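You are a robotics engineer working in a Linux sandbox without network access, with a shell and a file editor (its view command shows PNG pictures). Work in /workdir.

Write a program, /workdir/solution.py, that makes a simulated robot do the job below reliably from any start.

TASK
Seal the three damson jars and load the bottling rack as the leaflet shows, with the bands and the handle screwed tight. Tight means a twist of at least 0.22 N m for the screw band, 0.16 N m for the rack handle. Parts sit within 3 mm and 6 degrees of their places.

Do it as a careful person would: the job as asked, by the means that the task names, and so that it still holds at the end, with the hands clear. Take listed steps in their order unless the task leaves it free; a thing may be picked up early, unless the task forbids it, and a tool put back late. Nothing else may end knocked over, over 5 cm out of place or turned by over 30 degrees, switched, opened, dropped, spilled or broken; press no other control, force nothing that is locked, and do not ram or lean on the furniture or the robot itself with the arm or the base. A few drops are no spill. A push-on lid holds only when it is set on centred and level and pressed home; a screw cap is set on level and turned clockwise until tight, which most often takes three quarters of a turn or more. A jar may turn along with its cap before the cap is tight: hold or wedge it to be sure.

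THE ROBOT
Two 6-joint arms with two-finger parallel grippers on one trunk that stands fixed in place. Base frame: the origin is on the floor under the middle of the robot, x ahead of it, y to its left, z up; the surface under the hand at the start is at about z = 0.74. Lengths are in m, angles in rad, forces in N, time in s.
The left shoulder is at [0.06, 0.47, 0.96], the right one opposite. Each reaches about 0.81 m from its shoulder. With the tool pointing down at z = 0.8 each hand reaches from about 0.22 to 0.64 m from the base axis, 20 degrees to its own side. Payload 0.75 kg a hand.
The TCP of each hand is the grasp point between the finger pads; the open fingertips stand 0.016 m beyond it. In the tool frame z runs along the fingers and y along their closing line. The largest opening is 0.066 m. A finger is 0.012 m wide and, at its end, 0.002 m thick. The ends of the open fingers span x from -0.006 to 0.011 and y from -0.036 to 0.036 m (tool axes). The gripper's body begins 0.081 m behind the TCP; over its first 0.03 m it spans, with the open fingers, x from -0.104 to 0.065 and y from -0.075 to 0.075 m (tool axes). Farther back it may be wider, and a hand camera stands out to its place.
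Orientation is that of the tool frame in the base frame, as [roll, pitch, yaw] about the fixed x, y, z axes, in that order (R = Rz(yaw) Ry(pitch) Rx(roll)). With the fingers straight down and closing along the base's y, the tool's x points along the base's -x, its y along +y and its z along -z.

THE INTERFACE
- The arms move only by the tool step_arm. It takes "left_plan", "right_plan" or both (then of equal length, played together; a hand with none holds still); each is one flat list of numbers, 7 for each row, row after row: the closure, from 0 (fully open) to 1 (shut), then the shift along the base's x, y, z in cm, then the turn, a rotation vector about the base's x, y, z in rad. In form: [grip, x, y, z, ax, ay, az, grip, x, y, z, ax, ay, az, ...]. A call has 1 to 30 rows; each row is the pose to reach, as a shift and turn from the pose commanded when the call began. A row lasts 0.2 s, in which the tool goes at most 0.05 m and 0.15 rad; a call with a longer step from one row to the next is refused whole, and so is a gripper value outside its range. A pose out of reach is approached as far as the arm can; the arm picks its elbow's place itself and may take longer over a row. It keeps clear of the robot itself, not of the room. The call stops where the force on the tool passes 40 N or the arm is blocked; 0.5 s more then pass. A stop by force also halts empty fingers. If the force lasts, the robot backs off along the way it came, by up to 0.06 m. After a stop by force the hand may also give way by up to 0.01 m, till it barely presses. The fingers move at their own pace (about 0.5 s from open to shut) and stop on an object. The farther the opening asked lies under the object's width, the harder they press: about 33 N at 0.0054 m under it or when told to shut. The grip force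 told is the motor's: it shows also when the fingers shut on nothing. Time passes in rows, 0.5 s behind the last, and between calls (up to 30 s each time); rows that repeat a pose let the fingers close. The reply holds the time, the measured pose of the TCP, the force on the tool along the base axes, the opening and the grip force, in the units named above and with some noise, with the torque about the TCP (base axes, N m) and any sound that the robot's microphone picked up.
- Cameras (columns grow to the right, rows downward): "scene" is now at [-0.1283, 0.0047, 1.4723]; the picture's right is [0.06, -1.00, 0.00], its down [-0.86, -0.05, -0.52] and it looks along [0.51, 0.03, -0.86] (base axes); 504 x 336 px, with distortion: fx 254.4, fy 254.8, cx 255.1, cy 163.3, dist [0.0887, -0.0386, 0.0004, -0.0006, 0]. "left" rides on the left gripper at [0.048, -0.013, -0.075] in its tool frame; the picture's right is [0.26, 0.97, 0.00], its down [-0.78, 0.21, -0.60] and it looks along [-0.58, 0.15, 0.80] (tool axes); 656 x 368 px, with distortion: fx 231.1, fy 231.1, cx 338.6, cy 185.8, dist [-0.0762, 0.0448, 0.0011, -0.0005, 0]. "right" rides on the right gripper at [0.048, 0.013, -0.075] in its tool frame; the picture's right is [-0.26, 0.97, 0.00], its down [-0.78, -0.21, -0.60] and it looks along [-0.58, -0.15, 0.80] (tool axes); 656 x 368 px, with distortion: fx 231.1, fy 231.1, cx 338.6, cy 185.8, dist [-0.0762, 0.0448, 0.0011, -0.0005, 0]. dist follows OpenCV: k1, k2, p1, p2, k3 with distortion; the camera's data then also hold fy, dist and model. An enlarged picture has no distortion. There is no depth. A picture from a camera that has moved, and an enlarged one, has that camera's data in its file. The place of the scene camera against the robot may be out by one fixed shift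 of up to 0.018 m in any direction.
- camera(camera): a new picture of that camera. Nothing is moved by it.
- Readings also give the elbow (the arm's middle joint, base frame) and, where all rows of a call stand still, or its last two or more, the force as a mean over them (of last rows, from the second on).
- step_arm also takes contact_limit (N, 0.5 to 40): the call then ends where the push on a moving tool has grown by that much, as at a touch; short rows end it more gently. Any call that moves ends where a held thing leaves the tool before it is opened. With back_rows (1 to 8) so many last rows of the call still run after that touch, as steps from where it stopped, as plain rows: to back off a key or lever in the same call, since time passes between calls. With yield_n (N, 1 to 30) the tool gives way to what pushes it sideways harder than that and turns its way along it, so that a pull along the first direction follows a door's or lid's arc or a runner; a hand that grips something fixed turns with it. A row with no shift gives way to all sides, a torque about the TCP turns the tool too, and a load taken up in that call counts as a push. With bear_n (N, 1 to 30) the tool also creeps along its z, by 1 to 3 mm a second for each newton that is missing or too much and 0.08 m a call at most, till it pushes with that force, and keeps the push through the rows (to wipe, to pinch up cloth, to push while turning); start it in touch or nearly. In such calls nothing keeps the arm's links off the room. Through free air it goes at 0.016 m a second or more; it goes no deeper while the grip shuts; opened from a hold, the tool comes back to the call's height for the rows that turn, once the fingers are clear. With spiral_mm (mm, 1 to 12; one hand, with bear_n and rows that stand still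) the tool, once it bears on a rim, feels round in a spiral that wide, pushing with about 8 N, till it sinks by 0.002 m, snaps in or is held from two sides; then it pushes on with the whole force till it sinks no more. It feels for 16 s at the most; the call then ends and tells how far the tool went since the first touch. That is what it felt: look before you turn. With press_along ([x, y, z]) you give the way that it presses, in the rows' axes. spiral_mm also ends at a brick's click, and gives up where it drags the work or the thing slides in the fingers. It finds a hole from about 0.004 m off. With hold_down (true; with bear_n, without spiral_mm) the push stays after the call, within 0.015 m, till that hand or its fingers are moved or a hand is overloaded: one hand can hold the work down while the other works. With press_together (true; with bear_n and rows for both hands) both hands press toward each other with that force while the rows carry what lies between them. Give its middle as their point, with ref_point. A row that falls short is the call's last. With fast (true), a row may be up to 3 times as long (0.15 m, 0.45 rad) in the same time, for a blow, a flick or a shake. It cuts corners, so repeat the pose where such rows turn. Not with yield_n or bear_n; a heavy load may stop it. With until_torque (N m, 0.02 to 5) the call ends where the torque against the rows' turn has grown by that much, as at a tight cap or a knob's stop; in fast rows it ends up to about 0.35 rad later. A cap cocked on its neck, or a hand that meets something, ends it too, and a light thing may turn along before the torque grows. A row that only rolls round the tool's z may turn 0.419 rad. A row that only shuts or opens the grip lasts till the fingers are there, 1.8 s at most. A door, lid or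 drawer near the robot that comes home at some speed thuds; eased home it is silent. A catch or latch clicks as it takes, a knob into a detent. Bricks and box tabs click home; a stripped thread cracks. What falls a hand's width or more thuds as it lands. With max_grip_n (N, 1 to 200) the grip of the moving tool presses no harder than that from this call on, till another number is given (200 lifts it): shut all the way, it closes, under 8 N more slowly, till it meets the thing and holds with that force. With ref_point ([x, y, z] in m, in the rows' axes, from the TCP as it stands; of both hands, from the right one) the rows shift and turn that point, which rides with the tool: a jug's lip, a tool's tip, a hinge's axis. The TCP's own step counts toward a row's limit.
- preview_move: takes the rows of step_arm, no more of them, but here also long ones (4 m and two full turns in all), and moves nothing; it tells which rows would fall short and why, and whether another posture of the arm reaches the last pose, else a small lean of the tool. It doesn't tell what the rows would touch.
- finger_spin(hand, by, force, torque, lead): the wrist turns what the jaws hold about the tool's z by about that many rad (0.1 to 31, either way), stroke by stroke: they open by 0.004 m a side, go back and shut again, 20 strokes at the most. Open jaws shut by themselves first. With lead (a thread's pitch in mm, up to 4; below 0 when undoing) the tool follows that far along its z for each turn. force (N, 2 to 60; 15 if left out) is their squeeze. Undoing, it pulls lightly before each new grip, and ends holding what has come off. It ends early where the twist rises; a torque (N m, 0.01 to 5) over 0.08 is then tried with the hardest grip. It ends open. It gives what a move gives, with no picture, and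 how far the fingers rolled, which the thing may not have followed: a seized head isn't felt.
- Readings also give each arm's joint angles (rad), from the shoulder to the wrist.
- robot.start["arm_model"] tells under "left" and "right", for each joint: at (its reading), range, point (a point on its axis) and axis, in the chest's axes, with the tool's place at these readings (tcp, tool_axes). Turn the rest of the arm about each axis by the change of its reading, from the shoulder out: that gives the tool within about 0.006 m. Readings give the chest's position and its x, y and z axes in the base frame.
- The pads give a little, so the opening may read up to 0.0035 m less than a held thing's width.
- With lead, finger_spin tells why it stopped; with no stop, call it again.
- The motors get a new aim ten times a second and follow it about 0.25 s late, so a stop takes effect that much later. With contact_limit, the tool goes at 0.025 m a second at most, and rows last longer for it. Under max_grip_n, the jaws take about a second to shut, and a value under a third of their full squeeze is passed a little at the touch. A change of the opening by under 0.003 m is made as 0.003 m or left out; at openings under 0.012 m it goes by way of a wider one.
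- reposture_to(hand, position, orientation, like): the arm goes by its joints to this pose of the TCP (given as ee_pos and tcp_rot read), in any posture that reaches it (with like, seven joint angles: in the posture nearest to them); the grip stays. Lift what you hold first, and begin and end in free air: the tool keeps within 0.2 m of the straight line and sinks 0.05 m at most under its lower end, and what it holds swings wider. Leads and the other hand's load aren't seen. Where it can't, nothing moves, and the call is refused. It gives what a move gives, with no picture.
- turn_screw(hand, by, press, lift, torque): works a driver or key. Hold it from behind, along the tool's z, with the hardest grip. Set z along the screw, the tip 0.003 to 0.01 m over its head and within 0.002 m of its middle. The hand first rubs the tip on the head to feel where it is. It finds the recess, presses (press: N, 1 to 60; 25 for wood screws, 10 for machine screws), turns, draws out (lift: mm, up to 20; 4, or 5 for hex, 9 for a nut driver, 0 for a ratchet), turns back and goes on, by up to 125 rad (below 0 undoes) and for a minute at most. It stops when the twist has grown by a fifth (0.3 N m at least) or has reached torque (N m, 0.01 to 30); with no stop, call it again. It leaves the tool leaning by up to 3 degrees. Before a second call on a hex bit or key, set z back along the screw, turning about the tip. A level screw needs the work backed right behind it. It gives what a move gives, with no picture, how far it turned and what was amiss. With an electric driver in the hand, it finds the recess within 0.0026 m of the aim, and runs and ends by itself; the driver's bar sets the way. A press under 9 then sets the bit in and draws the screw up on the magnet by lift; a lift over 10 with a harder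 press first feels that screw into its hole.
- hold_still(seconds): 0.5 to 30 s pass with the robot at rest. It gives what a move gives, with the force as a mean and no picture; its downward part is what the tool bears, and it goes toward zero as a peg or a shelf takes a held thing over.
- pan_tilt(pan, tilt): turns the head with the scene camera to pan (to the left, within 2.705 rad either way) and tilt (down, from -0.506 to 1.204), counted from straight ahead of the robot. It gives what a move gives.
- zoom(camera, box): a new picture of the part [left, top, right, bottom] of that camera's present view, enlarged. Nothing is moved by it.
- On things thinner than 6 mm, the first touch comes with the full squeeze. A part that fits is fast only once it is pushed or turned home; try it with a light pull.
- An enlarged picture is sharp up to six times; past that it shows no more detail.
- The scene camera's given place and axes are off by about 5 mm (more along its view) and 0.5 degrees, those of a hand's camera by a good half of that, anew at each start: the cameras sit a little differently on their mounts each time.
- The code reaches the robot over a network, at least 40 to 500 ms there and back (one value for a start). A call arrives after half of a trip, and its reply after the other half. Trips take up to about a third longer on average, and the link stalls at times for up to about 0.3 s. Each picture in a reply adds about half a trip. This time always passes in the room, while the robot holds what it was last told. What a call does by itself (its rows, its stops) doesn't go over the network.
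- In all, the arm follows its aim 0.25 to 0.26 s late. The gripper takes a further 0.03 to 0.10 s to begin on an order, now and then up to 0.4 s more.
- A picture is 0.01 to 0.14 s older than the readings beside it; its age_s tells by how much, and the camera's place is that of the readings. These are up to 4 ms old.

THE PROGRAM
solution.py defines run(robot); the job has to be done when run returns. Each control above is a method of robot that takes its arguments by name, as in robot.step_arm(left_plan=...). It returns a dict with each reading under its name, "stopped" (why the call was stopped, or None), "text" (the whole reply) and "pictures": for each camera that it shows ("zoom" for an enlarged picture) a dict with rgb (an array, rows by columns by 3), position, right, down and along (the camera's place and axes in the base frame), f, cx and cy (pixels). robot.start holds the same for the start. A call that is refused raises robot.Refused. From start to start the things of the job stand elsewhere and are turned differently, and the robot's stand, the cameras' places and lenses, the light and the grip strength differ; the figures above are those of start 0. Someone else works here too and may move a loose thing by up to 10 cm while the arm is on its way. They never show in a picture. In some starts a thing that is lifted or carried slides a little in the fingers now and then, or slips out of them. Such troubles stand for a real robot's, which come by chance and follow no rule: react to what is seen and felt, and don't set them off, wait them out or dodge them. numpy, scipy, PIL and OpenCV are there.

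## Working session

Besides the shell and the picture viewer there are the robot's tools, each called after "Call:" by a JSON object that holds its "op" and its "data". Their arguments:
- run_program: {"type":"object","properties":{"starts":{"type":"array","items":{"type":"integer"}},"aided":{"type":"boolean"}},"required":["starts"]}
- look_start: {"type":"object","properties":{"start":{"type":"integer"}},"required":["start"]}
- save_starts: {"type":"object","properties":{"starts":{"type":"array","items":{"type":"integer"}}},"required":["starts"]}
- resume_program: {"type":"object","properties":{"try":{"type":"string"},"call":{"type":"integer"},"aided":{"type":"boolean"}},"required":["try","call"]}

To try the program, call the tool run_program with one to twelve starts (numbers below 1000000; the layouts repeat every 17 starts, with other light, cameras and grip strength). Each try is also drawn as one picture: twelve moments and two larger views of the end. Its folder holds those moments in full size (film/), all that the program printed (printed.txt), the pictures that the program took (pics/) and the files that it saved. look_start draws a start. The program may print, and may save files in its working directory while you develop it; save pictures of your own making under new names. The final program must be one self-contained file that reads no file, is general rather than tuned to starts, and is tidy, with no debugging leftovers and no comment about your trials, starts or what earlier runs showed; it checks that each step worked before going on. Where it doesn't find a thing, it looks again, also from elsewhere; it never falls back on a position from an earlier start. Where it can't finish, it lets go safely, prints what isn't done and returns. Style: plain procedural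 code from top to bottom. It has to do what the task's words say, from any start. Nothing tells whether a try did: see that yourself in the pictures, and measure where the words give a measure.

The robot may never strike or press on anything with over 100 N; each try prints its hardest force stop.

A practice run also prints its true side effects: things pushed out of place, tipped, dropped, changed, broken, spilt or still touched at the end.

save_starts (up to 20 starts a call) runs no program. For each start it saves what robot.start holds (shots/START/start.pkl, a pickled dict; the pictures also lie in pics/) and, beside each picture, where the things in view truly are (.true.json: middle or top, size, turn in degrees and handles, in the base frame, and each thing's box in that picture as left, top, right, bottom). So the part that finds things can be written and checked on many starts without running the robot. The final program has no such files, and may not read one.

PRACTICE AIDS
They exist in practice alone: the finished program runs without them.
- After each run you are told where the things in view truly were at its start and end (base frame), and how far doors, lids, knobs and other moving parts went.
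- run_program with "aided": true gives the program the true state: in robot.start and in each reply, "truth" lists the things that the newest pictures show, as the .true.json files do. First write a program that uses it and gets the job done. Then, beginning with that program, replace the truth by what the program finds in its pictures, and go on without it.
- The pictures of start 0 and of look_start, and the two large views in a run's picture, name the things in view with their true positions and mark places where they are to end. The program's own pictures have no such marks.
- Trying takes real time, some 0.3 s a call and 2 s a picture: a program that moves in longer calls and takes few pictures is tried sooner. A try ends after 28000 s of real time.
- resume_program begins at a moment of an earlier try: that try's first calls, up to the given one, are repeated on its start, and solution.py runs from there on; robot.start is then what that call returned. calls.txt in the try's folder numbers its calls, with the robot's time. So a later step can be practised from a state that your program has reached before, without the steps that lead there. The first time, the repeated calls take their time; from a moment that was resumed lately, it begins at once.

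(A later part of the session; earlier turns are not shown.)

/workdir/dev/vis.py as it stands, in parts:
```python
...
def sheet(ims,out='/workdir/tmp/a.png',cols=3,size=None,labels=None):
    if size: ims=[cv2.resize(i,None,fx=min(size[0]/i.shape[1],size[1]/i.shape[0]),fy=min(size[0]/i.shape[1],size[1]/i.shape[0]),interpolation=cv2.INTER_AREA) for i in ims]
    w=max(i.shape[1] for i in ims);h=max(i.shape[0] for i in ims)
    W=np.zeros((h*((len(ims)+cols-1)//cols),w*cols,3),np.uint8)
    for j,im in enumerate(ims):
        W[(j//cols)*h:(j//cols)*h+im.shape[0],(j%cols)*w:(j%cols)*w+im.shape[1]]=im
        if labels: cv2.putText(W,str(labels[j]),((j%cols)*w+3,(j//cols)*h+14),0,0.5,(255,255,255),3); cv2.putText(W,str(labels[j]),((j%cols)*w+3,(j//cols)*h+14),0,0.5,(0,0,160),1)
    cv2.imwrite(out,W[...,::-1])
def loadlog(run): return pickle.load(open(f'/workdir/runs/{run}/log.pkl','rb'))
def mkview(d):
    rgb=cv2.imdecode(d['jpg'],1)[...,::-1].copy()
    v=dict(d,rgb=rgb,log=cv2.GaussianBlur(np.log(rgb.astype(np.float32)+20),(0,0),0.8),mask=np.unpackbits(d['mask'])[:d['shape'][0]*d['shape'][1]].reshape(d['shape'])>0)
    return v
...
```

```bash
cd /workdir && cat src/g_plan.py src/h_hands.py dev/dbg.py dev/t5.py dev/t7.py dev/t8.py dev/vis.py build.sh
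```

```text
# ---------------------------------------------------------------- choosing grips

UPRIGHT_LEANS = (0, 12, -12, 24, -24, 35, -35, 45, -45, 55)
STROKE_STEP = np.pi / 24
LYING_LEANS = (0, 15, 30, 45, 55, 65, 78, 90, 105, 120)
# Where a part is held: height on it (mm), width there (mm), how far off its axis (mm), how far behind the fingertips
# (mm), and the angles (degrees) between the tool and the part's axis.
HOLDS = {
    "jar": [(79, 53, 0, 7, UPRIGHT_LEANS)],
    "ring": [(1.2, 5, 23.5, 2.4, UPRIGHT_LEANS), (1.2, 5, -23.5, 2.4, UPRIGHT_LEANS)],
    "lid": [(5, 52, 0, 4.2, UPRIGHT_LEANS)],
    "band": [(15, 60, 0, 8, UPRIGHT_LEANS)],
    "handle": [(117, 34, 0, 7, LYING_LEANS + tuple(-a for a in LYING_LEANS[1:]))],
    "thermometer": [(91.5, 42, 0, 7, LYING_LEANS + tuple(-a for a in LYING_LEANS[1:])),
                    (66, 5, 0, 5, (110, 120, 130, 140, -110, -120, -130, -140))],
}


def pad_point(up, below):
    """The middle of the finger's face where it stands this far above its lowest corner, up being a tool direction."""
    rim = np.array([finger_section(back, 0, 1)[corner] for back, corner in ((40, 0), (0, 0), (0, 2), (40, 2))])
    heights = rim @ up - (rim @ up).min() - below
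    cuts = [a + (b - a) * p / (p - q) for a, b, p, q in zip(rim, rim[1:], heights, heights[1:]) if p * q < 0]
    return np.mean(cuts, axis=0) * [1, 0, 1]


def grips(kind):
    """The ways to hold a part; "pose" is the part's pose in the tool's frame."""
    found = []
    for height, width, aside, back, leans in HOLDS[kind]:
        for lean in np.radians(leans):
            R = (ry(-lean) @ DOWN).T
            pad = np.array([PAD - 0.07e-3 * back, 0, TIP - back / 1e3])
            if kind in ("ring", "lid"):
                pad = pad_point(R[:, 2], back / 1e3)
            found.append({"pose": (pad - R @ [0, aside / 1e3, height / 1e3], R), "pad": pad, "lean": lean,
                          "width": width / 1e3, "opening": min(MAX_OPENING, (width + (9 if aside else 16)) / 1e3)})
    return found


def way_out(tool):
    """The direction in which open fingers come and go."""
    return unit(UP - tool[1][:, 2])


def posture_cost(q):
    """Stretched, twisted and nearly singular postures are less exact."""
    return float(np.exp(-(np.minimum(q - JOINT_MIN, JOINT_MAX - q)) / 0.12).sum() + 0.25 * q[3] ** 2 + 0.02 * q[5] ** 2)


def tool_at(pose, grip, spin):
    return compose((pose[0], pose[1] @ rz(spin)), invert(grip["pose"]))


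def stance_cost(hand, tool, spheres, skip, bound=np.inf):
    """How awkward it is to have the tool there and to come and go; infinite where it cannot be done."""
    q = joints_for(hand, tool, 0.02)
    if q is None or tool[1][2, 2] > -0.4 or posture_cost(q) > bound:
        return np.inf
    around = arm_spheres(hand, q, spheres)
    solid = around[around[:, 3] > 0]
    room = min(gap(around, skip, 0.015), gap(solid, skip, 0.02) - 0.004, headroom(solid) - 0.004)
    out = joints_for(hand, shifted(tool, 0.035 * way_out(tool)), 0.02)
    if room < 0.001 or headroom(around) < -0.004 or out is None or joints_for(hand, shifted(tool, 0.02 * UP)) is None:
        return np.inf
    for share in (0.5, 1):
        room = min(room, gap(around + np.r_[0.035 * share * way_out(tool), 0], skip, 0.015))
    return posture_cost(q) + 2.5 * np.exp(-room / 0.004) + 6 * tool[1][2, 1] ** 2 if room > 0.001 else np.inf


def spins(pose):
    """Turns about a part's axis that are worth trying; the first has the jaws level."""
    axis = pose[1][:, 2]
    if abs(axis[2]) > 0.985:
        return np.arange(24) * np.pi / 12
    level = pose[1].T @ cross(UP, axis)
    first = np.arctan2(level[1], level[0]) - np.pi / 2
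    return [first + half + off for off in (0, 0.25, -0.25, 0.5, -0.5) for half in (0, np.pi)]


def best_stance(hand, pose, grip, skip):
    """The cost and tool pose of the best way to have the jaws round a part that has this pose."""
    spheres, best = hand_spheres(grip["opening"]), (np.inf, None)
    for spin in spins(pose):
        tool = tool_at(pose, grip, spin)
        cost = stance_cost(hand, tool, spheres, skip, best[0])
        if cost < best[0]:
            best = cost, tool
    return best


def stances(kind, pose, skip):
    """For each hand and grip (by its number) that can be had at this pose, the cost."""
    found = {}
    for hand in SIDE:
        if norm((pose[0] - SHOULDER[hand])[:2]) < 0.8 + HEIGHT[kind]:
            for number, grip in enumerate(grips(kind)):
                cost, tool = best_stance(hand, pose, grip, skip)
                if tool is not None:
                    found[hand, number] = cost + 1.5 * (1 + tool[1][2, 2]) + 0.15 * (grip["lean"] < 0)
    return found


def best_stroke(hand, pose, grip, skip):
    """Tool poses, a step apart, along the longest clockwise turn of a part that this grip can make."""
    spheres, run, best = hand_spheres(grip["opening"]), [], []
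    tools = [tool_at(pose, grip, -i * STROKE_STEP) for i in range(round(2 * np.pi / STROKE_STEP))]
    free = [stance_cost(hand, tool, spheres, skip, 3.0) < np.inf for tool in tools]
    for tool, usable in zip(2 * tools, 2 * free):
        if not usable or run and np.abs(joints_for(hand, tool) - joints_for(hand, run[-1])).max() > 3 * STROKE_STEP:
            run = []
        run = run + [tool] if usable else []
        best = max(best, run, key=len)
    return best


# ---------------------------------------------------------------- taking and setting down

SQUEEZE = {"ring": 12, "lid": 20, "thermometer": 20}
WEIGHT = {"jar": 2.7, "handle": 0.8}
# How deep a part goes over or into its seat.
DEPTH = {"jar": 0.022, "ring": 0.008, "lid": 0.006, "band": 0.018, "handle": 0.013, "thermometer": 0.085}
LEAST_FIT = {"jar": 0.42, "ring": 0.55, "lid": 0.5, "band": 0.55, "handle": 0.45, "thermometer": 0.42, "rack": 0.4}


def covers(view, skip):
    """The parts that may hide others in this view."""
    return [(part["kind"], compose(view["tool"], part["grip"]) if part.get("hand") else part["pose"])
            for part in WORLD["parts"] if not any(part is other for other in skip)]


def refit(view, part, search, spread, roll=0.0, reach=0.001):
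    """Find a part again near where it is thought to be; tells whether it is there."""
    fit = align([view], [(part["kind"], part["pose"])], spread, search, covers(view, [part]), reach, roll)
    if fit["good"] < LEAST_FIT[part["kind"]] or fit["count"] < 40:
        return False
    part["pose"] = fit["pose"]
    return True


def facing(pose, grip, tool):
    """The tool pose for this grip on a part that is turned most nearly like tool."""
    R = pose[1].T @ tool[1] @ grip["pose"][1]
    return tool_at(pose, grip, np.arctan2(R[1, 0] - R[0, 1], R[0, 0] + R[1, 1]))


def take(hand, part, grip):
    """Look at a part from close by, grip it and lift it."""
    arm, kind = ARM[hand], part["kind"]
    tool = best_stance(hand, part["pose"], grip, [part])[1]
    park(OTHER[hand])
    set_jaws(hand, grip["opening"])
    for distance, search in ((0.06, 0.015), (0.022, 0.004)):
        q = joints_for(hand, shifted(tool, distance * way_out(tool)))
        travel(hand, reachable(hand, shifted(tool, 0.035 * way_out(tool))) if q is None else q)
        view = hand_view(hand, surroundings(kind, part["pose"], search + 0.003))
        flat = kind in ("jar", "band", "lid")
        if not refit(view, part, search, [0.01, 0.01, 0.004] + [0.01 if flat else 0.06] * 3):
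            raise RuntimeError(f"the {kind} is not where it was")
        tool = facing(part["pose"], grip, tool)
    settle(hand, shifted(tool, 0.02 * way_out(tool)), grip["pad"], [0.0015, 0.0015, 0.003, 0.03], 3)
    glide(hand, shifted(tool, 0.002 * UP), 0.005)
    settle(hand, tool, grip["pad"], [0.0015, 0.0015, 0.001, 0.03], 3)
    before = tool_pose(hand)
    width = set_jaws(hand, 0, SQUEEZE.get(kind, 200))
    say("gripped", kind, "width", width, "force", DBG["last"][hand + "_grasp_force"], "off", (before[0] - tool[0]) * 1e3, "moved", (tool_pose(hand)[0] - before[0]) * 1e3)
    p, R = compose(invert(before), part["pose"])
    centre = p + R[:, 2] * ((grip["pad"] - p) @ R[:, 2])
    square = swing(R[:, 2], R[:, 2] * [1, 0, 1])
    part["grip"], part["hold"] = (centre * [1, 0, 1] + grip["pose"][0] * [0, 1, 0] + square @ (p - centre), square @ R), grip
    part["hand"], arm["held"], arm["weight"] = hand, part, WEIGHT.get(kind, 0.2)
    drive(hand, [raised(hand, arm["q"], height) for height in (0.003, 0.008, 0.015, 0.025, 0.04)])


def check_grip(hand, view):
    """See how the part lies in the fingers."""
    part = ARM[hand]["held"]
    part["pose"] = compose(view["tool"], part["grip"])
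    if part["kind"] == "jar":
        refit(view, part, 0.0, [0.001] * 3 + [0.02] * 3)
    elif not refit(view, part, 0.004, [0.003] * 3 + [0.08] * 3, reach=0.002):
        raise RuntimeError(f"the {part['kind']} is not in the fingers as it was")
    part["grip"] = compose(invert(view["tool"]), part["pose"])


def let_go(hand):
    """Open the jaws and draw them away."""
    arm = ARM[hand]
    part, tool = arm["held"], tool_pose(hand)
    part["pose"] = compose(tool, part["grip"])
    part["hand"], arm["held"], arm["weight"] = None, None, 0.0
    drive(hand, [arm["q"]], free=False)
    set_jaws(hand, part["hold"]["opening"])
    glide(hand, shifted(tool, 0.035 * way_out(tool)), 0.007)


def height_over(hand, seat):
    return compose(tool_pose(hand), ARM[hand]["held"]["grip"])[0][2] - seat[0][2]


def look_over(hand, tool, base, kind):
    """Hold the part beside and above its seat, and see both it and the base, the part that it is to sit on."""
    part = ARM[hand]["held"]
    aside = -unit(cross(tool[1][:, 1], UP)) * np.sign(cross(tool[1][:, 1], UP) @ tool[1][:, 0])
    for out, up in ((0.035, 0.03), (0.02, 0.03), (0.0, 0.03), (-0.02, 0.03), (0.0, 0.012)):
        q = joints_for(hand, shifted(tool, out * aside + (DEPTH[kind] + up) * UP))
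        if q is not None and gap(arm_spheres(hand, q, tool_spheres(hand))) > 0.008:
            break
    travel(hand, q)
    held = surroundings(kind, compose(tool_pose(hand), part["grip"]), 0.006)
    view = hand_view(hand, np.vstack([held, surroundings(base["kind"], base["pose"], 0.004)]))
    check_grip(hand, view)
    if not refit(view, base, 0.004, [0.003, 0.003, 0.001, 0.004, 0.004, 0.02], reach=0.0007):
        say("base not seen")


# ======== DEV ONLY ========
import pickle, time, traceback, os
np.set_printoptions(precision=1, suppress=True, linewidth=200)
DBG = {"n": 0, "calls": 0, "log": [], "views": [], "truth": None, "t0": time.time(), "fits": 0, "last": {}}
def say(*a): print(f"[{DBG['calls']}]", *a, flush=True)
_order = order
def order(name, **k):
    r = _order(name, **k); DBG["calls"] += 1; DBG["last"] = r
    if r.get("truth") is not None:
        DBG["truth"] = r["truth"]
        for t in r["truth"]: DBG.setdefault("all", {})[t["name"], tuple(np.round(t["centre"], 2))] = t
    DBG["log"].append(dict(n=DBG["calls"], name=name, args=k, r={a: b for a, b in r.items() if a not in ("pictures", "text", "truth")},
                           arm={h: {a: np.copy(ARM[h].get(a)) for a in ("q", "aim", "sag", "band")} for h in ARM}))
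    if r.get("stopped"): say("STOPPED", name, r["stopped"])
    for key in r:
        if "sound" in key or "reach" in key or "heard" in key: say("REPLY", key, r[key])
    return r
def keep_view(view):
    if "id" not in view:
        view["id"] = len(DBG["views"])
        DBG["views"].append(dict({k: view[k] for k in ("pose", "fx", "fy", "cx", "cy", "dist", "q", "tool") if k in view}, call=DBG["calls"], truth=DBG["truth"], fits=[],
                                 jpg=cv2.imencode(".jpg", view["rgb"][..., ::-1], [1, 96, cv2.IMWRITE_JPEG_SAMPLING_FACTOR, 0x111111])[1], mask=np.packbits(view["mask"]), shape=view["mask"].shape))
    return DBG["views"][view["id"]]
_hand_view = hand_view
def hand_view(hand, points=None):
    v = _hand_view(hand, points); keep_view(v).update(hand=hand, width=ARM[hand]["width"]); return v
_align = align
def align(views, parts, spread, search=0.0, covers=(), reach=0.001, roll=0.0):
    o = dict(roll=roll); f = _align(views, parts, spread, search, covers, reach, roll)
    if DBG.get("quiet"): return f
    c = middle(*parts[0])
    keep_view(views[0])["fits"].append(dict(parts=parts, spread=spread, search=search, covers=list(covers), reach=reach, o=o, fit=f, now=[(k, moved(p, c, f["motion"])) for k, p in parts]))
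    if parts[0][0] != "rack" or f["good"] < 0.6 or ARM["left"]["held"] or ARM["right"]["held"]: say(f"  fit v{views[0]['id']} {parts[0][0]} good {f['good']:.2f} n {f['count']} motion", f["motion"] * 1e3, "at", f["centre"] * 1e3)
    return f
_solve = solve_errors
def solve_errors(s):
    r = _solve(s)
    if len(s) % 7 == 0: say("  solve", r, WORLD["rack"]["pose"][0] * 1e3)
    return r
NAMES = {"bottling rack": "rack", "damson jar": "jar", "rubber ring": "ring", "glass lid": "lid", "screw band": "band", "rack handle": "handle", "bottling thermometer": "thermometer"}
def truth_near(kind, p):
    T = [t for t in DBG["truth"] or [] if NAMES.get(t["name"]) == kind]
    if not T: return None
    t = min(T, key=lambda t: norm(np.array(t["centre"]) - p)); return (np.array(t["centre"]) * 1e3).round(1).tolist(), t["yaw"], t["tilt"]
def finish():
    if "lens" in ARM.get("left", {}): snap("end")
    pickle.dump(dict(log=DBG["log"], views=DBG["views"], arm={h: {k: v for k, v in a.items() if k != "lens"} for h, a in ARM.items()}, world={k: v for k, v in WORLD.items() if k != "robot"}, extra=DBG.get("extra"), all=DBG.get("all")), open("log.pkl", "wb"))
    say("real time", round(time.time() - DBG["t0"]), "cpu", round(time.process_time()), "pictures", len(DBG["views"]))
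def truth_world():
    v = order("camera", camera="scene"); WORLD["parts"] = []
    for t in v["truth"]:
        kind = NAMES.get(t["name"]); c = np.array(t["centre"]); yaw = np.radians(t["yaw"]); tilt = np.radians(t["tilt"] or 0)
        if t["name"] == "ring rest": WORLD["boxes"].append(((c, rz(yaw)), np.array([0.125, 0.03, 0.009])))
        if not kind: continue
        R = rz(yaw) @ rx(tilt); WORLD["parts"].append({"kind": kind, "pose": (c - R[:, 2] * HEIGHT[kind] / 2, R)})
        if kind == "rack": WORLD["rack"] = WORLD["parts"][-1]; WORLD["rack"]["pose"] = (np.r_[c[:2], TABLE], R)
def snap(name):
    arm = {h: dict(a, lens={k: (np.zeros(v.shape[:2] + (0,)) if k == "rgb" else v) for k, v in a["lens"].items() if k in ("rgb", "pose", "fx", "fy", "cx", "cy", "dist")}) for h, a in ARM.items()}
    pickle.dump((arm, {k: v for k, v in WORLD.items() if k != "robot"}, DBG["calls"]), open(f"snap_{name}.pkl", "wb")); say("snap", name)
def restore(robot):
    import base64
    arm, world, DBG["calls"] = pickle.loads(base64.b64decode(SNAP)); ARM.update(arm); WORLD.update(world, robot=robot); take_readings(robot.start)
def guarded(f):
    def run(robot):
        try: f(robot)
        except Exception: print(traceback.format_exc())
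        finish()
    return run
def near(kind):
    return min((p for p in WORLD["parts"] if p["kind"] == kind and not p.get("done")), key=lambda p: norm(p["pose"][0] - WORLD["rack"]["pose"][0]))
def done(kind): return [p for p in WORLD["parts"] if p["kind"] == kind and p.get("done")][-1]
def peek(hand, tag, pts):
    v = hand_view(hand, pts); DBG["views"][-1]["tag"] = tag; return v
def fetch(kind, base, seat_of, stack):
    part = near(kind); seat = seat_of()
    A, B = stances(kind, part["pose"], [part]), stances(kind, seat, [part] + stack)
    C = sorted((A[k] + B[k], k) for k in A if k in B); hand, n = C[0][1]; grip = grips(kind)[n]
    say("PLAN", kind, hand, np.degrees(grip["lean"]).round(), round(C[0][0], 2))
    take(hand, part, grip)
    hold = dict(grip, pose=part["grip"]); tool = best_stance(hand, seat, hold, [part] + stack)[1]
    look_over(hand, tool, base, kind); say("width", ARM[hand]["width"], "grip", part["grip"][0] * 1e3, part["grip"][1][:, 2] * 1e3)
    seat = seat_of(); hold = dict(grip, pose=part["grip"]); tool = facing(seat, hold, tool)
    return hand, part, tool, seat
def after(hand, part, seat):
    kind = part["kind"]
    v = peek(hand, "after", surroundings(kind, seat, 0.02)); refit(v, part, 0.005, [.003] * 3 + [.08] * 3); say("after", (part["pose"][0] - seat[0]) * 1e3, part["pose"][1][:, 2] * 1e3, truth_near(kind, seat[0]), truth_near("jar", seat[0]))
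def insert(hand, part, tool, seat, base):
    kind = part["kind"]; rim = DEPTH[kind]; point = part["grip"][0]
    glide(hand, shifted(tool, (rim + 0.008) * UP))
    e = lambda: (compose(tool_pose(hand), part["grip"])[0] - seat[0]) * 1e3
    for off in [(0, 0), (0, 0), (1.5, 0), (-1.5, 0), (0, 1.5), (0, -1.5)]:
        t = shifted(tool, np.r_[off, 0] / 1e3)
        settle(hand, shifted(t, (rim + 0.003) * UP), point, [.0004, .0004, .0015, .02])
        e0 = e(); glide(hand, shifted(t, (rim - 0.004) * UP), 0.002, free=False); e1 = e()
        glide(hand, shifted(t, -0.002 * UP), 0.003, free=False); e2 = e()
        drive(hand, [ARM[hand]["q"]], push=np.r_[0, 0, -6., 0, 0, 0], free=False)
        say("insert", off, e0, e1, e2, "pushed", e())
        peek(hand, "ins", surroundings("jar", base["pose"] if kind != "jar" else seat, 0.015)); say("truth", truth_near(kind, seat[0]), truth_near("jar", seat[0]))
        if e()[2] < (2 if kind != "band" else 8): break
        glide(hand, shifted(t, (rim + 0.003) * UP), 0.004)
def setup(robot):
    start_arms(robot)
    for h in SIDE: park(h)
    order("pan_tilt", pan=0.08, tilt=0.9); truth_world()
    S = []; p0 = WORLD["rack"]["pose"][0].copy()
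    for h in SIDE: calibrate_arm(h, S)
    rack = WORLD["rack"]; d = rack["pose"][0] - p0; WORLD["d"] = d
    for p in WORLD["parts"]:
        if p is not rack: p["pose"] = shifted(p["pose"], d)
    (c, R), half = WORLD["boxes"][0]; WORLD["boxes"] = [((c + d, R), np.array([.125, .012, .009])), ((c + d - .004 * UP, R), np.array([.125, .03, .005]))]
    snap("cal")
def do_jar():
    rack = WORLD["rack"]; cup = min(range(3), key=lambda k: (rack["pose"][1] @ CUPS[k])[0])
    hand, jar, tool, seat = fetch("jar", rack, lambda: (rack["pose"][0] + rack["pose"][1] @ CUPS[cup] + 0.004 * UP, EYE), [rack])
    insert(hand, jar, tool, seat, rack); let_go(hand); jar["done"] = True; after(hand, jar, seat)
    jar["pose"] = (np.r_[jar["pose"][0][:2], TABLE + 0.004], EYE); snap("jar")
on = lambda z: lambda: (done("jar")["pose"][0] + z * UP, EYE)
def do_ring():
    jar = done("jar"); hand, ring, tool, seat = fetch("ring", jar, on(0.084), [jar]); snap("ringheld")
    e = lambda: (compose(tool_pose(hand), ring["grip"])[0] - seat[0]) * 1e3
    glide(hand, shifted(tool, 0.015 * UP)); settle(hand, shifted(tool, 0.0098 * UP), ring["grip"][0], [.0004, .0004, .001, .02]); say("over", e())
    peek(hand, "ins", surroundings("ring", seat, 0.015)); say("truth", truth_near("ring", seat[0]), truth_near("jar", seat[0]))
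    let_go(hand); ring["done"] = True; ring["pose"] = seat; after(hand, ring, seat); snap("ring")
def do_lid():
    jar = done("jar"); hand, lid, tool, seat = fetch("lid", jar, on(0.0864), [jar, done("ring")])
    insert(hand, lid, tool, seat, jar); let_go(hand); lid["done"] = True; after(hand, lid, seat); snap("lid")
def do_band():
    jar = done("jar"); hand, band, tool, seat = fetch("band", jar, on(0.074), [jar, done("ring"), done("lid")])
    insert(hand, band, tool, seat, jar); WORLD["x"] = hand, tool, seat; snap("bandon"); turn_band()
def turn_band():
    hand, tool, seat = WORLD["x"]; band = ARM[hand]["held"]; kind = "band"
    e = lambda: (compose(tool_pose(hand), band["grip"])[0] - seat[0]) * 1e3
    for i in range(16):
        now = tool_pose(hand); c = seat[0]; R = rz(-0.35)
        tool = (c + R @ (tool[0] - c), R @ tool[1]); tool = (np.r_[tool[0][:2], now[0][2]], tool[1])
        if joints_for(hand, tool) is None: say("end of stroke"); break
        r = glide(hand, tool, push=np.r_[0, 0, -8., 0, 0, 0], free=False)
        lagz = turn_of(tool_pose(hand)[1] @ tool[1].T)
        peek(hand, "turn", surroundings("jar", done("jar")["pose"], 0.015))
        say("turn", i, e(), "lag", lagz * 1e3, r[hand + "_wrist_torque"][2], truth_near(kind, seat[0]), truth_near("jar", seat[0])[1:], truth_near("rack", seat[0])[1])
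        if r[hand + "_wrist_torque"][2] > 0.45: break
    let_go(hand); after(hand, band, seat)
def run(robot):
    setup(robot); do_jar(); do_ring(); do_lid(); do_band()
def run(robot):
    restore(robot); hand = "right"; tools = WORLD["y"]; seat = WORLD["x"][2]; y = lambda k: truth_near(k, seat[0]); tool = tool_pose(hand)
    band = min((p for p in WORLD["parts"] if p["kind"] == "band"), key=lambda p: norm(p["pose"][0] - seat[0])); pivot = np.r_[band["pose"][0][:2], TABLE + 0.015]
    def go(tilt, spin, P):
        t = moved(tool, pivot, np.r_[0, 0, 0, 0, 0, -np.radians(spin)]); t = moved(t, pivot, np.r_[0, 0, 0.03 * np.sin(np.radians(min(7, abs(tilt)))), np.radians(tilt) * axis])
        r = glide(hand, t, 0.004, push=np.r_[0, 0, -P, 0, 0, 0], free=False); now = tool_pose(hand); lag = turn_of(now[1] @ t[1].T)
        say(tilt, spin, "off", (now[0] - t[0]) * 1e3, "lag z %.0f x %.0f" % (-lag @ t[1][:, 2] * 1e3, lag @ axis * 1e3), "M", r[hand + "_wrist_torque"], "band", y("band")[1], "jar", y("jar")[1:], "rack", y("rack")[0][:2], y("rack")[1:])
    axis = rz(-0.3) @ tool[1][:, 0]; inward = WORLD["rack"]["pose"][0] - pivot; axis *= np.sign(cross(axis, UP) @ inward); say("lean way", cross(axis, UP), "inward", unit(inward))
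    s = 0
    for tilt in (6, 8, 10, 12):
        go(tilt, s, 10)
        for k in range(3): s += 4; go(tilt, s, 10)
    go(0, s - 4, 0)
def run(robot):
    start_arms(robot)
    v = scene_view(); keep_view(v)["tag"] = "scene"; say("mosaic", v["rgb"].shape)
    keep_view(read_view(order("camera", camera="scene")["pictures"]["scene"]))["tag"] = "wide"
    truth_world(); S = []; WORLD["boxes"].append(((np.array([0.78, 0, 0.9]), EYE), np.array([0.08, 0.8, 0.17])))
    WORLD["rack"]["pose"] = shifted(WORLD["rack"]["pose"], np.array([0.004, -0.004, 0]))
    for h in SIDE: calibrate_arm(h, S)
    for h in SIDE:
        for x in (0.27, 0.44, 0.61):
            target = np.array([x, 0.27 if h == "left" else -0.25, TABLE]); R0 = DOWN
            Q = viewpoints(h, target, 0.33, 0.15, 400)
            q = min(Q, key=lambda q: norm(turn_of(tool_pose(h, q)[1] @ DOWN.T) * [1, 0.6, 1.5]))
            travel(h, q)
            lens = dict(ARM[h]["lens"], pose=camera_pose(h, ARM[h]["q"]))
            for box in ([40, 0, 368, 184], [308, 0, 636, 184]):
                keep = zoom_box; globals()["zoom_box"] = lambda *a: box; v = hand_view(h, target[None]); globals()["zoom_box"] = keep; DBG["views"][-1]["tag"] = "over"
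        park(h)
import sys,pickle,glob,os
for f in sorted(glob.glob('/workdir/src/[a-y]_*.py')): exec(compile(open(f).read(),f,'exec'))
np.set_printoptions(precision=2,suppress=True,linewidth=200)
def overlay(view,parts,k=2,crop=True,covers=(),gamma=1.0,pad=25):
    im=cv2.resize(view['rgb'],None,fx=k,fy=k,interpolation=cv2.INTER_CUBIC); A=[]
    if gamma!=1: im=((im/255.)**gamma*255).astype(np.uint8)
    for i,(kind,pose) in enumerate(parts):
        P,p,n=seen_edges(view,kind,pose,covers); ok=in_view(view,p); A+=list(p[ok])
        for q,o in zip(p,ok): cv2.circle(im,(int((q[0]+.5)*k),int((q[1]+.5)*k)),1,[(0,255,255),(255,255,0),(255,0,255),(0,255,0)][i%4] if o else (90,90,255),-1)
    if crop and A:
        A=np.array(A); a=np.maximum(0,(A.min(0)-pad)*k).astype(int); b=((A.max(0)+pad)*k).astype(int); im=im[a[1]:b[1],a[0]:b[0]]
    return im
def sheet(ims,out='/workdir/tmp/a.png',cols=3,size=None,labels=None):
    if size: ims=[cv2.resize(i,None,fx=min(size[0]/i.shape[1],size[1]/i.shape[0]),fy=min(size[0]/i.shape[1],size[1]/i.shape[0]),interpolation=cv2.INTER_AREA) for i in ims]
    w=max(i.shape[1] for i in ims);h=max(i.shape[0] for i in ims)
    W=np.zeros((h*((len(ims)+cols-1)//cols),w*cols,3),np.uint8)
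    for j,im in enumerate(ims):
        W[(j//cols)*h:(j//cols)*h+im.shape[0],(j%cols)*w:(j%cols)*w+im.shape[1]]=im
        if labels: cv2.putText(W,str(labels[j]),((j%cols)*w+3,(j//cols)*h+14),0,0.5,(255,255,255),3); cv2.putText(W,str(labels[j]),((j%cols)*w+3,(j//cols)*h+14),0,0.5,(0,0,160),1)
    cv2.imwrite(out,W[...,::-1])
def loadlog(run): return pickle.load(open(f'/workdir/runs/{run}/log.pkl','rb'))
def mkview(d):
    rgb=cv2.imdecode(d['jpg'],1)[...,::-1].copy()
    v=dict(d,rgb=rgb,log=cv2.GaussianBlur(np.log(rgb.astype(np.float32)+20),(0,0),0.8),mask=np.unpackbits(d['mask'])[:d['shape'][0]*d['shape'][1]].reshape(d['shape'])>0)
    return v
def findrun(run):
    g=sorted(glob.glob(f'/workdir/runs/*{run}')); return os.path.basename(g[-1])
def crop(view,parts,covers=(),size=380,pad=20,gamma=0.8,dots=True,around=None):
    im=((view['rgb']/255.)**gamma*255); im[view['mask']]+=(0,0,25); im=np.clip(im,0,255).astype(np.uint8)
    pts=[seen_edges(view,k,pose,list(covers)+parts[:i]+parts[i+1:])[1] for i,(k,pose) in enumerate(parts)]; A=np.vstack(pts) if around is None else project(view,around); A=A[in_view(dict(view,mask=view['mask']&False),A)]
    if not len(A): A=np.array([[0,0],im.shape[1::-1]])
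    a=np.maximum(0,A.min(0)-pad).astype(int); b=np.minimum(im.shape[1::-1],A.max(0)+pad).astype(int)
    k=size/max(b-a); im=cv2.resize(im[a[1]:b[1],a[0]:b[0]],None,fx=k,fy=k,interpolation=cv2.INTER_CUBIC if k>1 else cv2.INTER_AREA)
    for i,p in enumerate(pts if dots else []):
        for u in ((p-a+.5)*k)[in_view(view,p)].astype(int): cv2.circle(im,(int(u[0]),int(u[1])),int(size>500),[(0,255,255),(255,255,0),(255,0,255)][i%3],-1)
    return im
#!/bin/sh
# ./build.sh            -> final solution.py
# [SNAP=file] ./build.sh dev [files] -> with logging (and an experiment's run())
cd /workdir
if [ "$1" = dev ]; then shift; cat src/[a-z]_*.py dev/dbg.py "$@" > solution.py; echo "run = guarded(run)" >> solution.py
  if [ -n "$SNAP" ]; then echo "SNAP = '$(base64 -w0 $SNAP)'" >> solution.py; python3 -c "import pickle,sys;print('resume at call',pickle.load(open('$SNAP','rb'))[2])"; else echo "SNAP = None" >> solution.py; fi
else cat src/[a-z]_*.py > solution.py; fi
python3 -m py_compile solution.py && wc -l solution.py
```

```bash
cd /workdir && ls runs | tail -15 && cat > tmp/s1.py <<'E'
exec(open('/workdir/dev/vis.py').read())
L=loadlog(sys.argv[1])
v=mkview(L['views'][0]); cv2.imwrite('/workdir/tmp/a.png',cv2.resize(v['rgb'],None,fx=0.8,fy=0.8,interpolation=cv2.INTER_AREA)[...,::-1]); print(v['rgb'].shape,v['fx'],v['pose'])
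for k,t in L['all'].items(): print(k[0],np.array(t['centre']),t['size'],t['yaw'],t['tilt'])
ims=[mkview(d)['rgb'] for d in L['views'] if d.get('tag')=='over']
sheet(ims,'/workdir/tmp/b.png',4,(492,276))
E
python3 tmp/s1.py 020_start55
```

```text
017_start42
018_start42
019_start42
020_start51
020_start53
020_start54
020_start55
020_start56
020_start57
020_start58
020_start60
020_start61
020_start63
020_start64
020_start65
(944, 2334, 3) 1197.5 (array([-0.12,  0.01,  1.48]), array([[ 0.08, -0.78,  0.62],
       [-1.  , -0.06,  0.05],
       [ 0.  , -0.62, -0.78]]))
bottling rack [0.31 0.12 0.76] [0.21, 0.21, 0.034] -89.0 0
damson jar [0.23 0.4  0.79] [0.06, 0.06, 0.092] -18.0 0
rubber ring [ 0.36 -0.05  0.76] [0.052, 0.052, 0.003] -92.0 0
glass lid [0.47 0.03 0.74] [0.052, 0.052, 0.01] -79.0 0
damson jar [0.54 0.28 0.79] [0.06, 0.06, 0.092] -166.0 0
rubber ring [ 0.35 -0.14  0.76] [0.052, 0.052, 0.003] -92.0 0
glass lid [ 0.26 -0.18  0.74] [0.052, 0.052, 0.01] 77.0 0
damson jar [0.5  0.44 0.79] [0.06, 0.06, 0.092] 82.0 0
rubber ring [ 0.35 -0.22  0.76] [0.052, 0.052, 0.003] -92.0 0
glass lid [ 0.34 -0.35  0.74] [0.052, 0.052, 0.01] 8.0 0
bottling thermometer [0.51 0.08 0.75] [0.042, 0.042, 0.098] 36.0 78
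screw band [0.42 0.34 0.75] [0.06, 0.06, 0.023] 137.0 0
screw band [0.36 0.5  0.75] [0.06, 0.06, 0.023] -81.0 0
screw band [0.32 0.62 0.75] [0.06, 0.06, 0.023] 89.0 0
rack handle [ 0.33 -0.16  0.76] [0.034, 0.034, 0.135] 34.0 97
ring rest [ 0.35 -0.14  0.75] [0.25, 0.06, 0.018] -92.0 0
peg block [ 0.48 -0.1   0.78] [0.16, 0.06, 0.07] -90.0 0
leaflet [0.7  0.16 0.87] [0.42, 0.193, 0.265] -93.0 0
```

View /workdir/tmp/a.png

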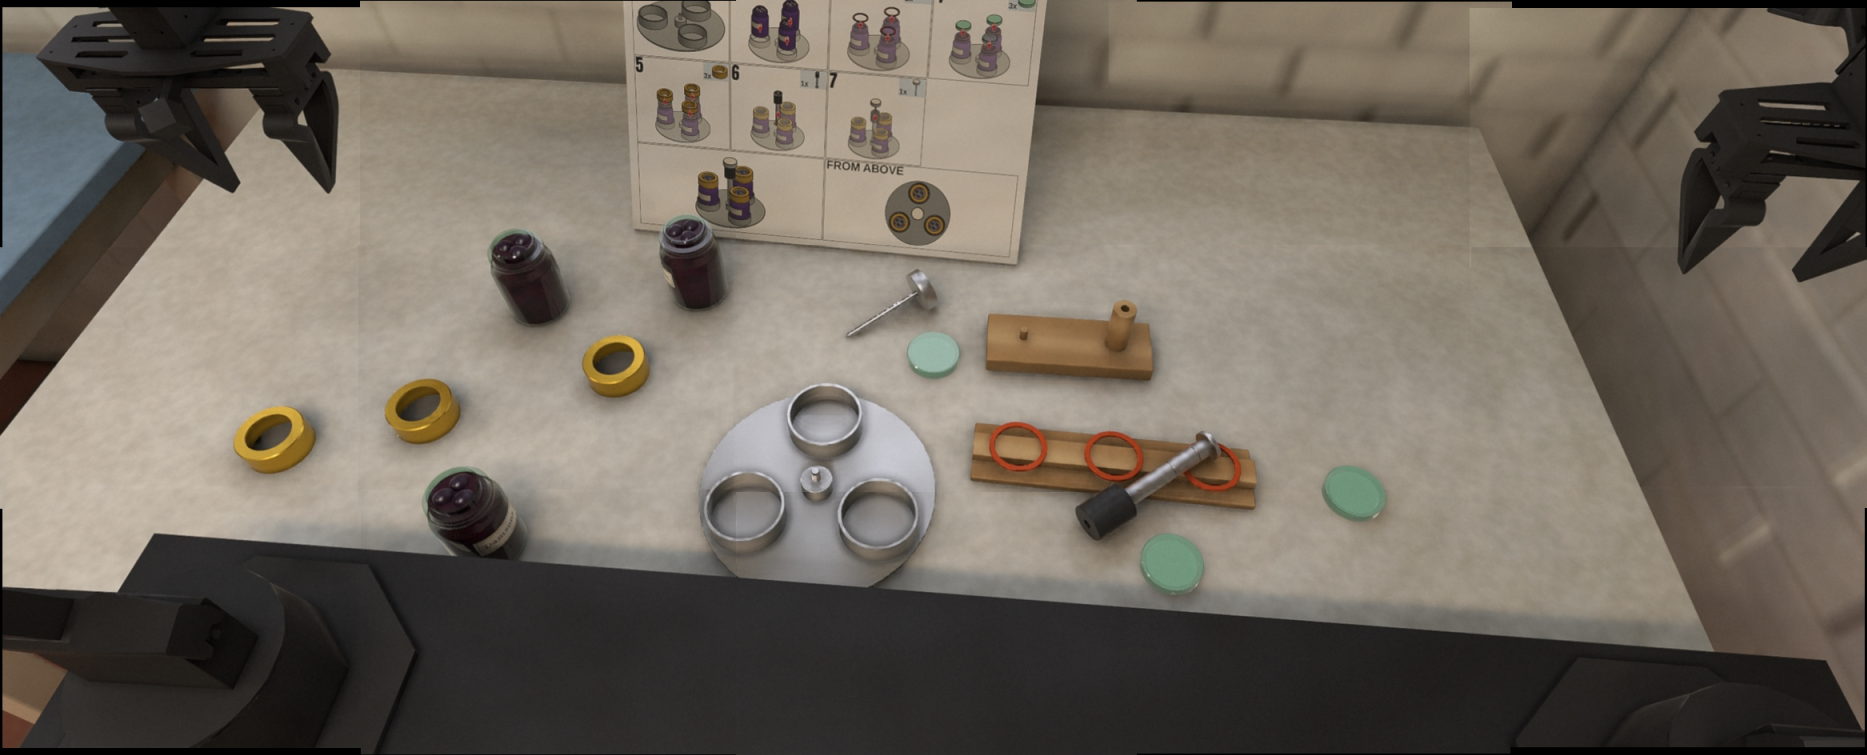

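View /workdir/tmp/b.png

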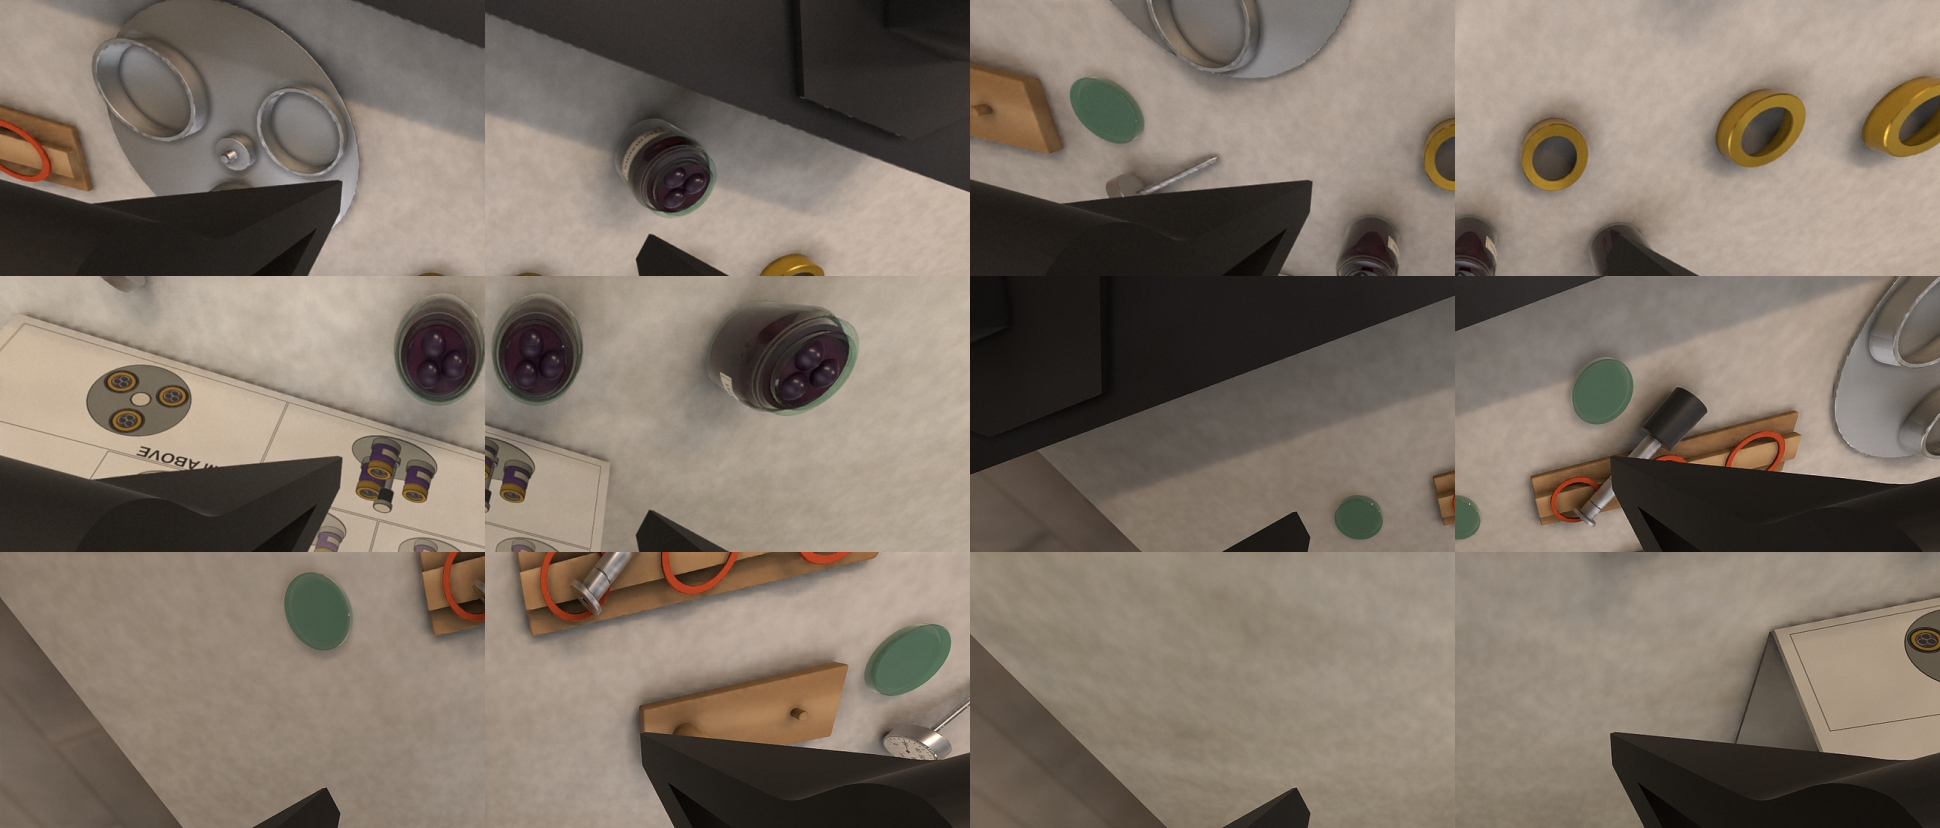

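```bash
cd /workdir && cat > tmp/s2.py <<'E'
exec(open('/workdir/dev/vis.py').read())
ims=[];lab=[]
for s in sys.argv[1:]:
    L=loadlog('020_start'+s); v=mkview(L['views'][0]); ims.append(v['rgb'][100:800,200:2000]); lab.append(f"{s} L{int(s)%17}")
sheet(ims,'/workdir/tmp/a.png',2,(980,400),lab)
E
python3 tmp/s2.py 51 53 54 56 57 58 60 61 63 64
```

```text
(no output)
```

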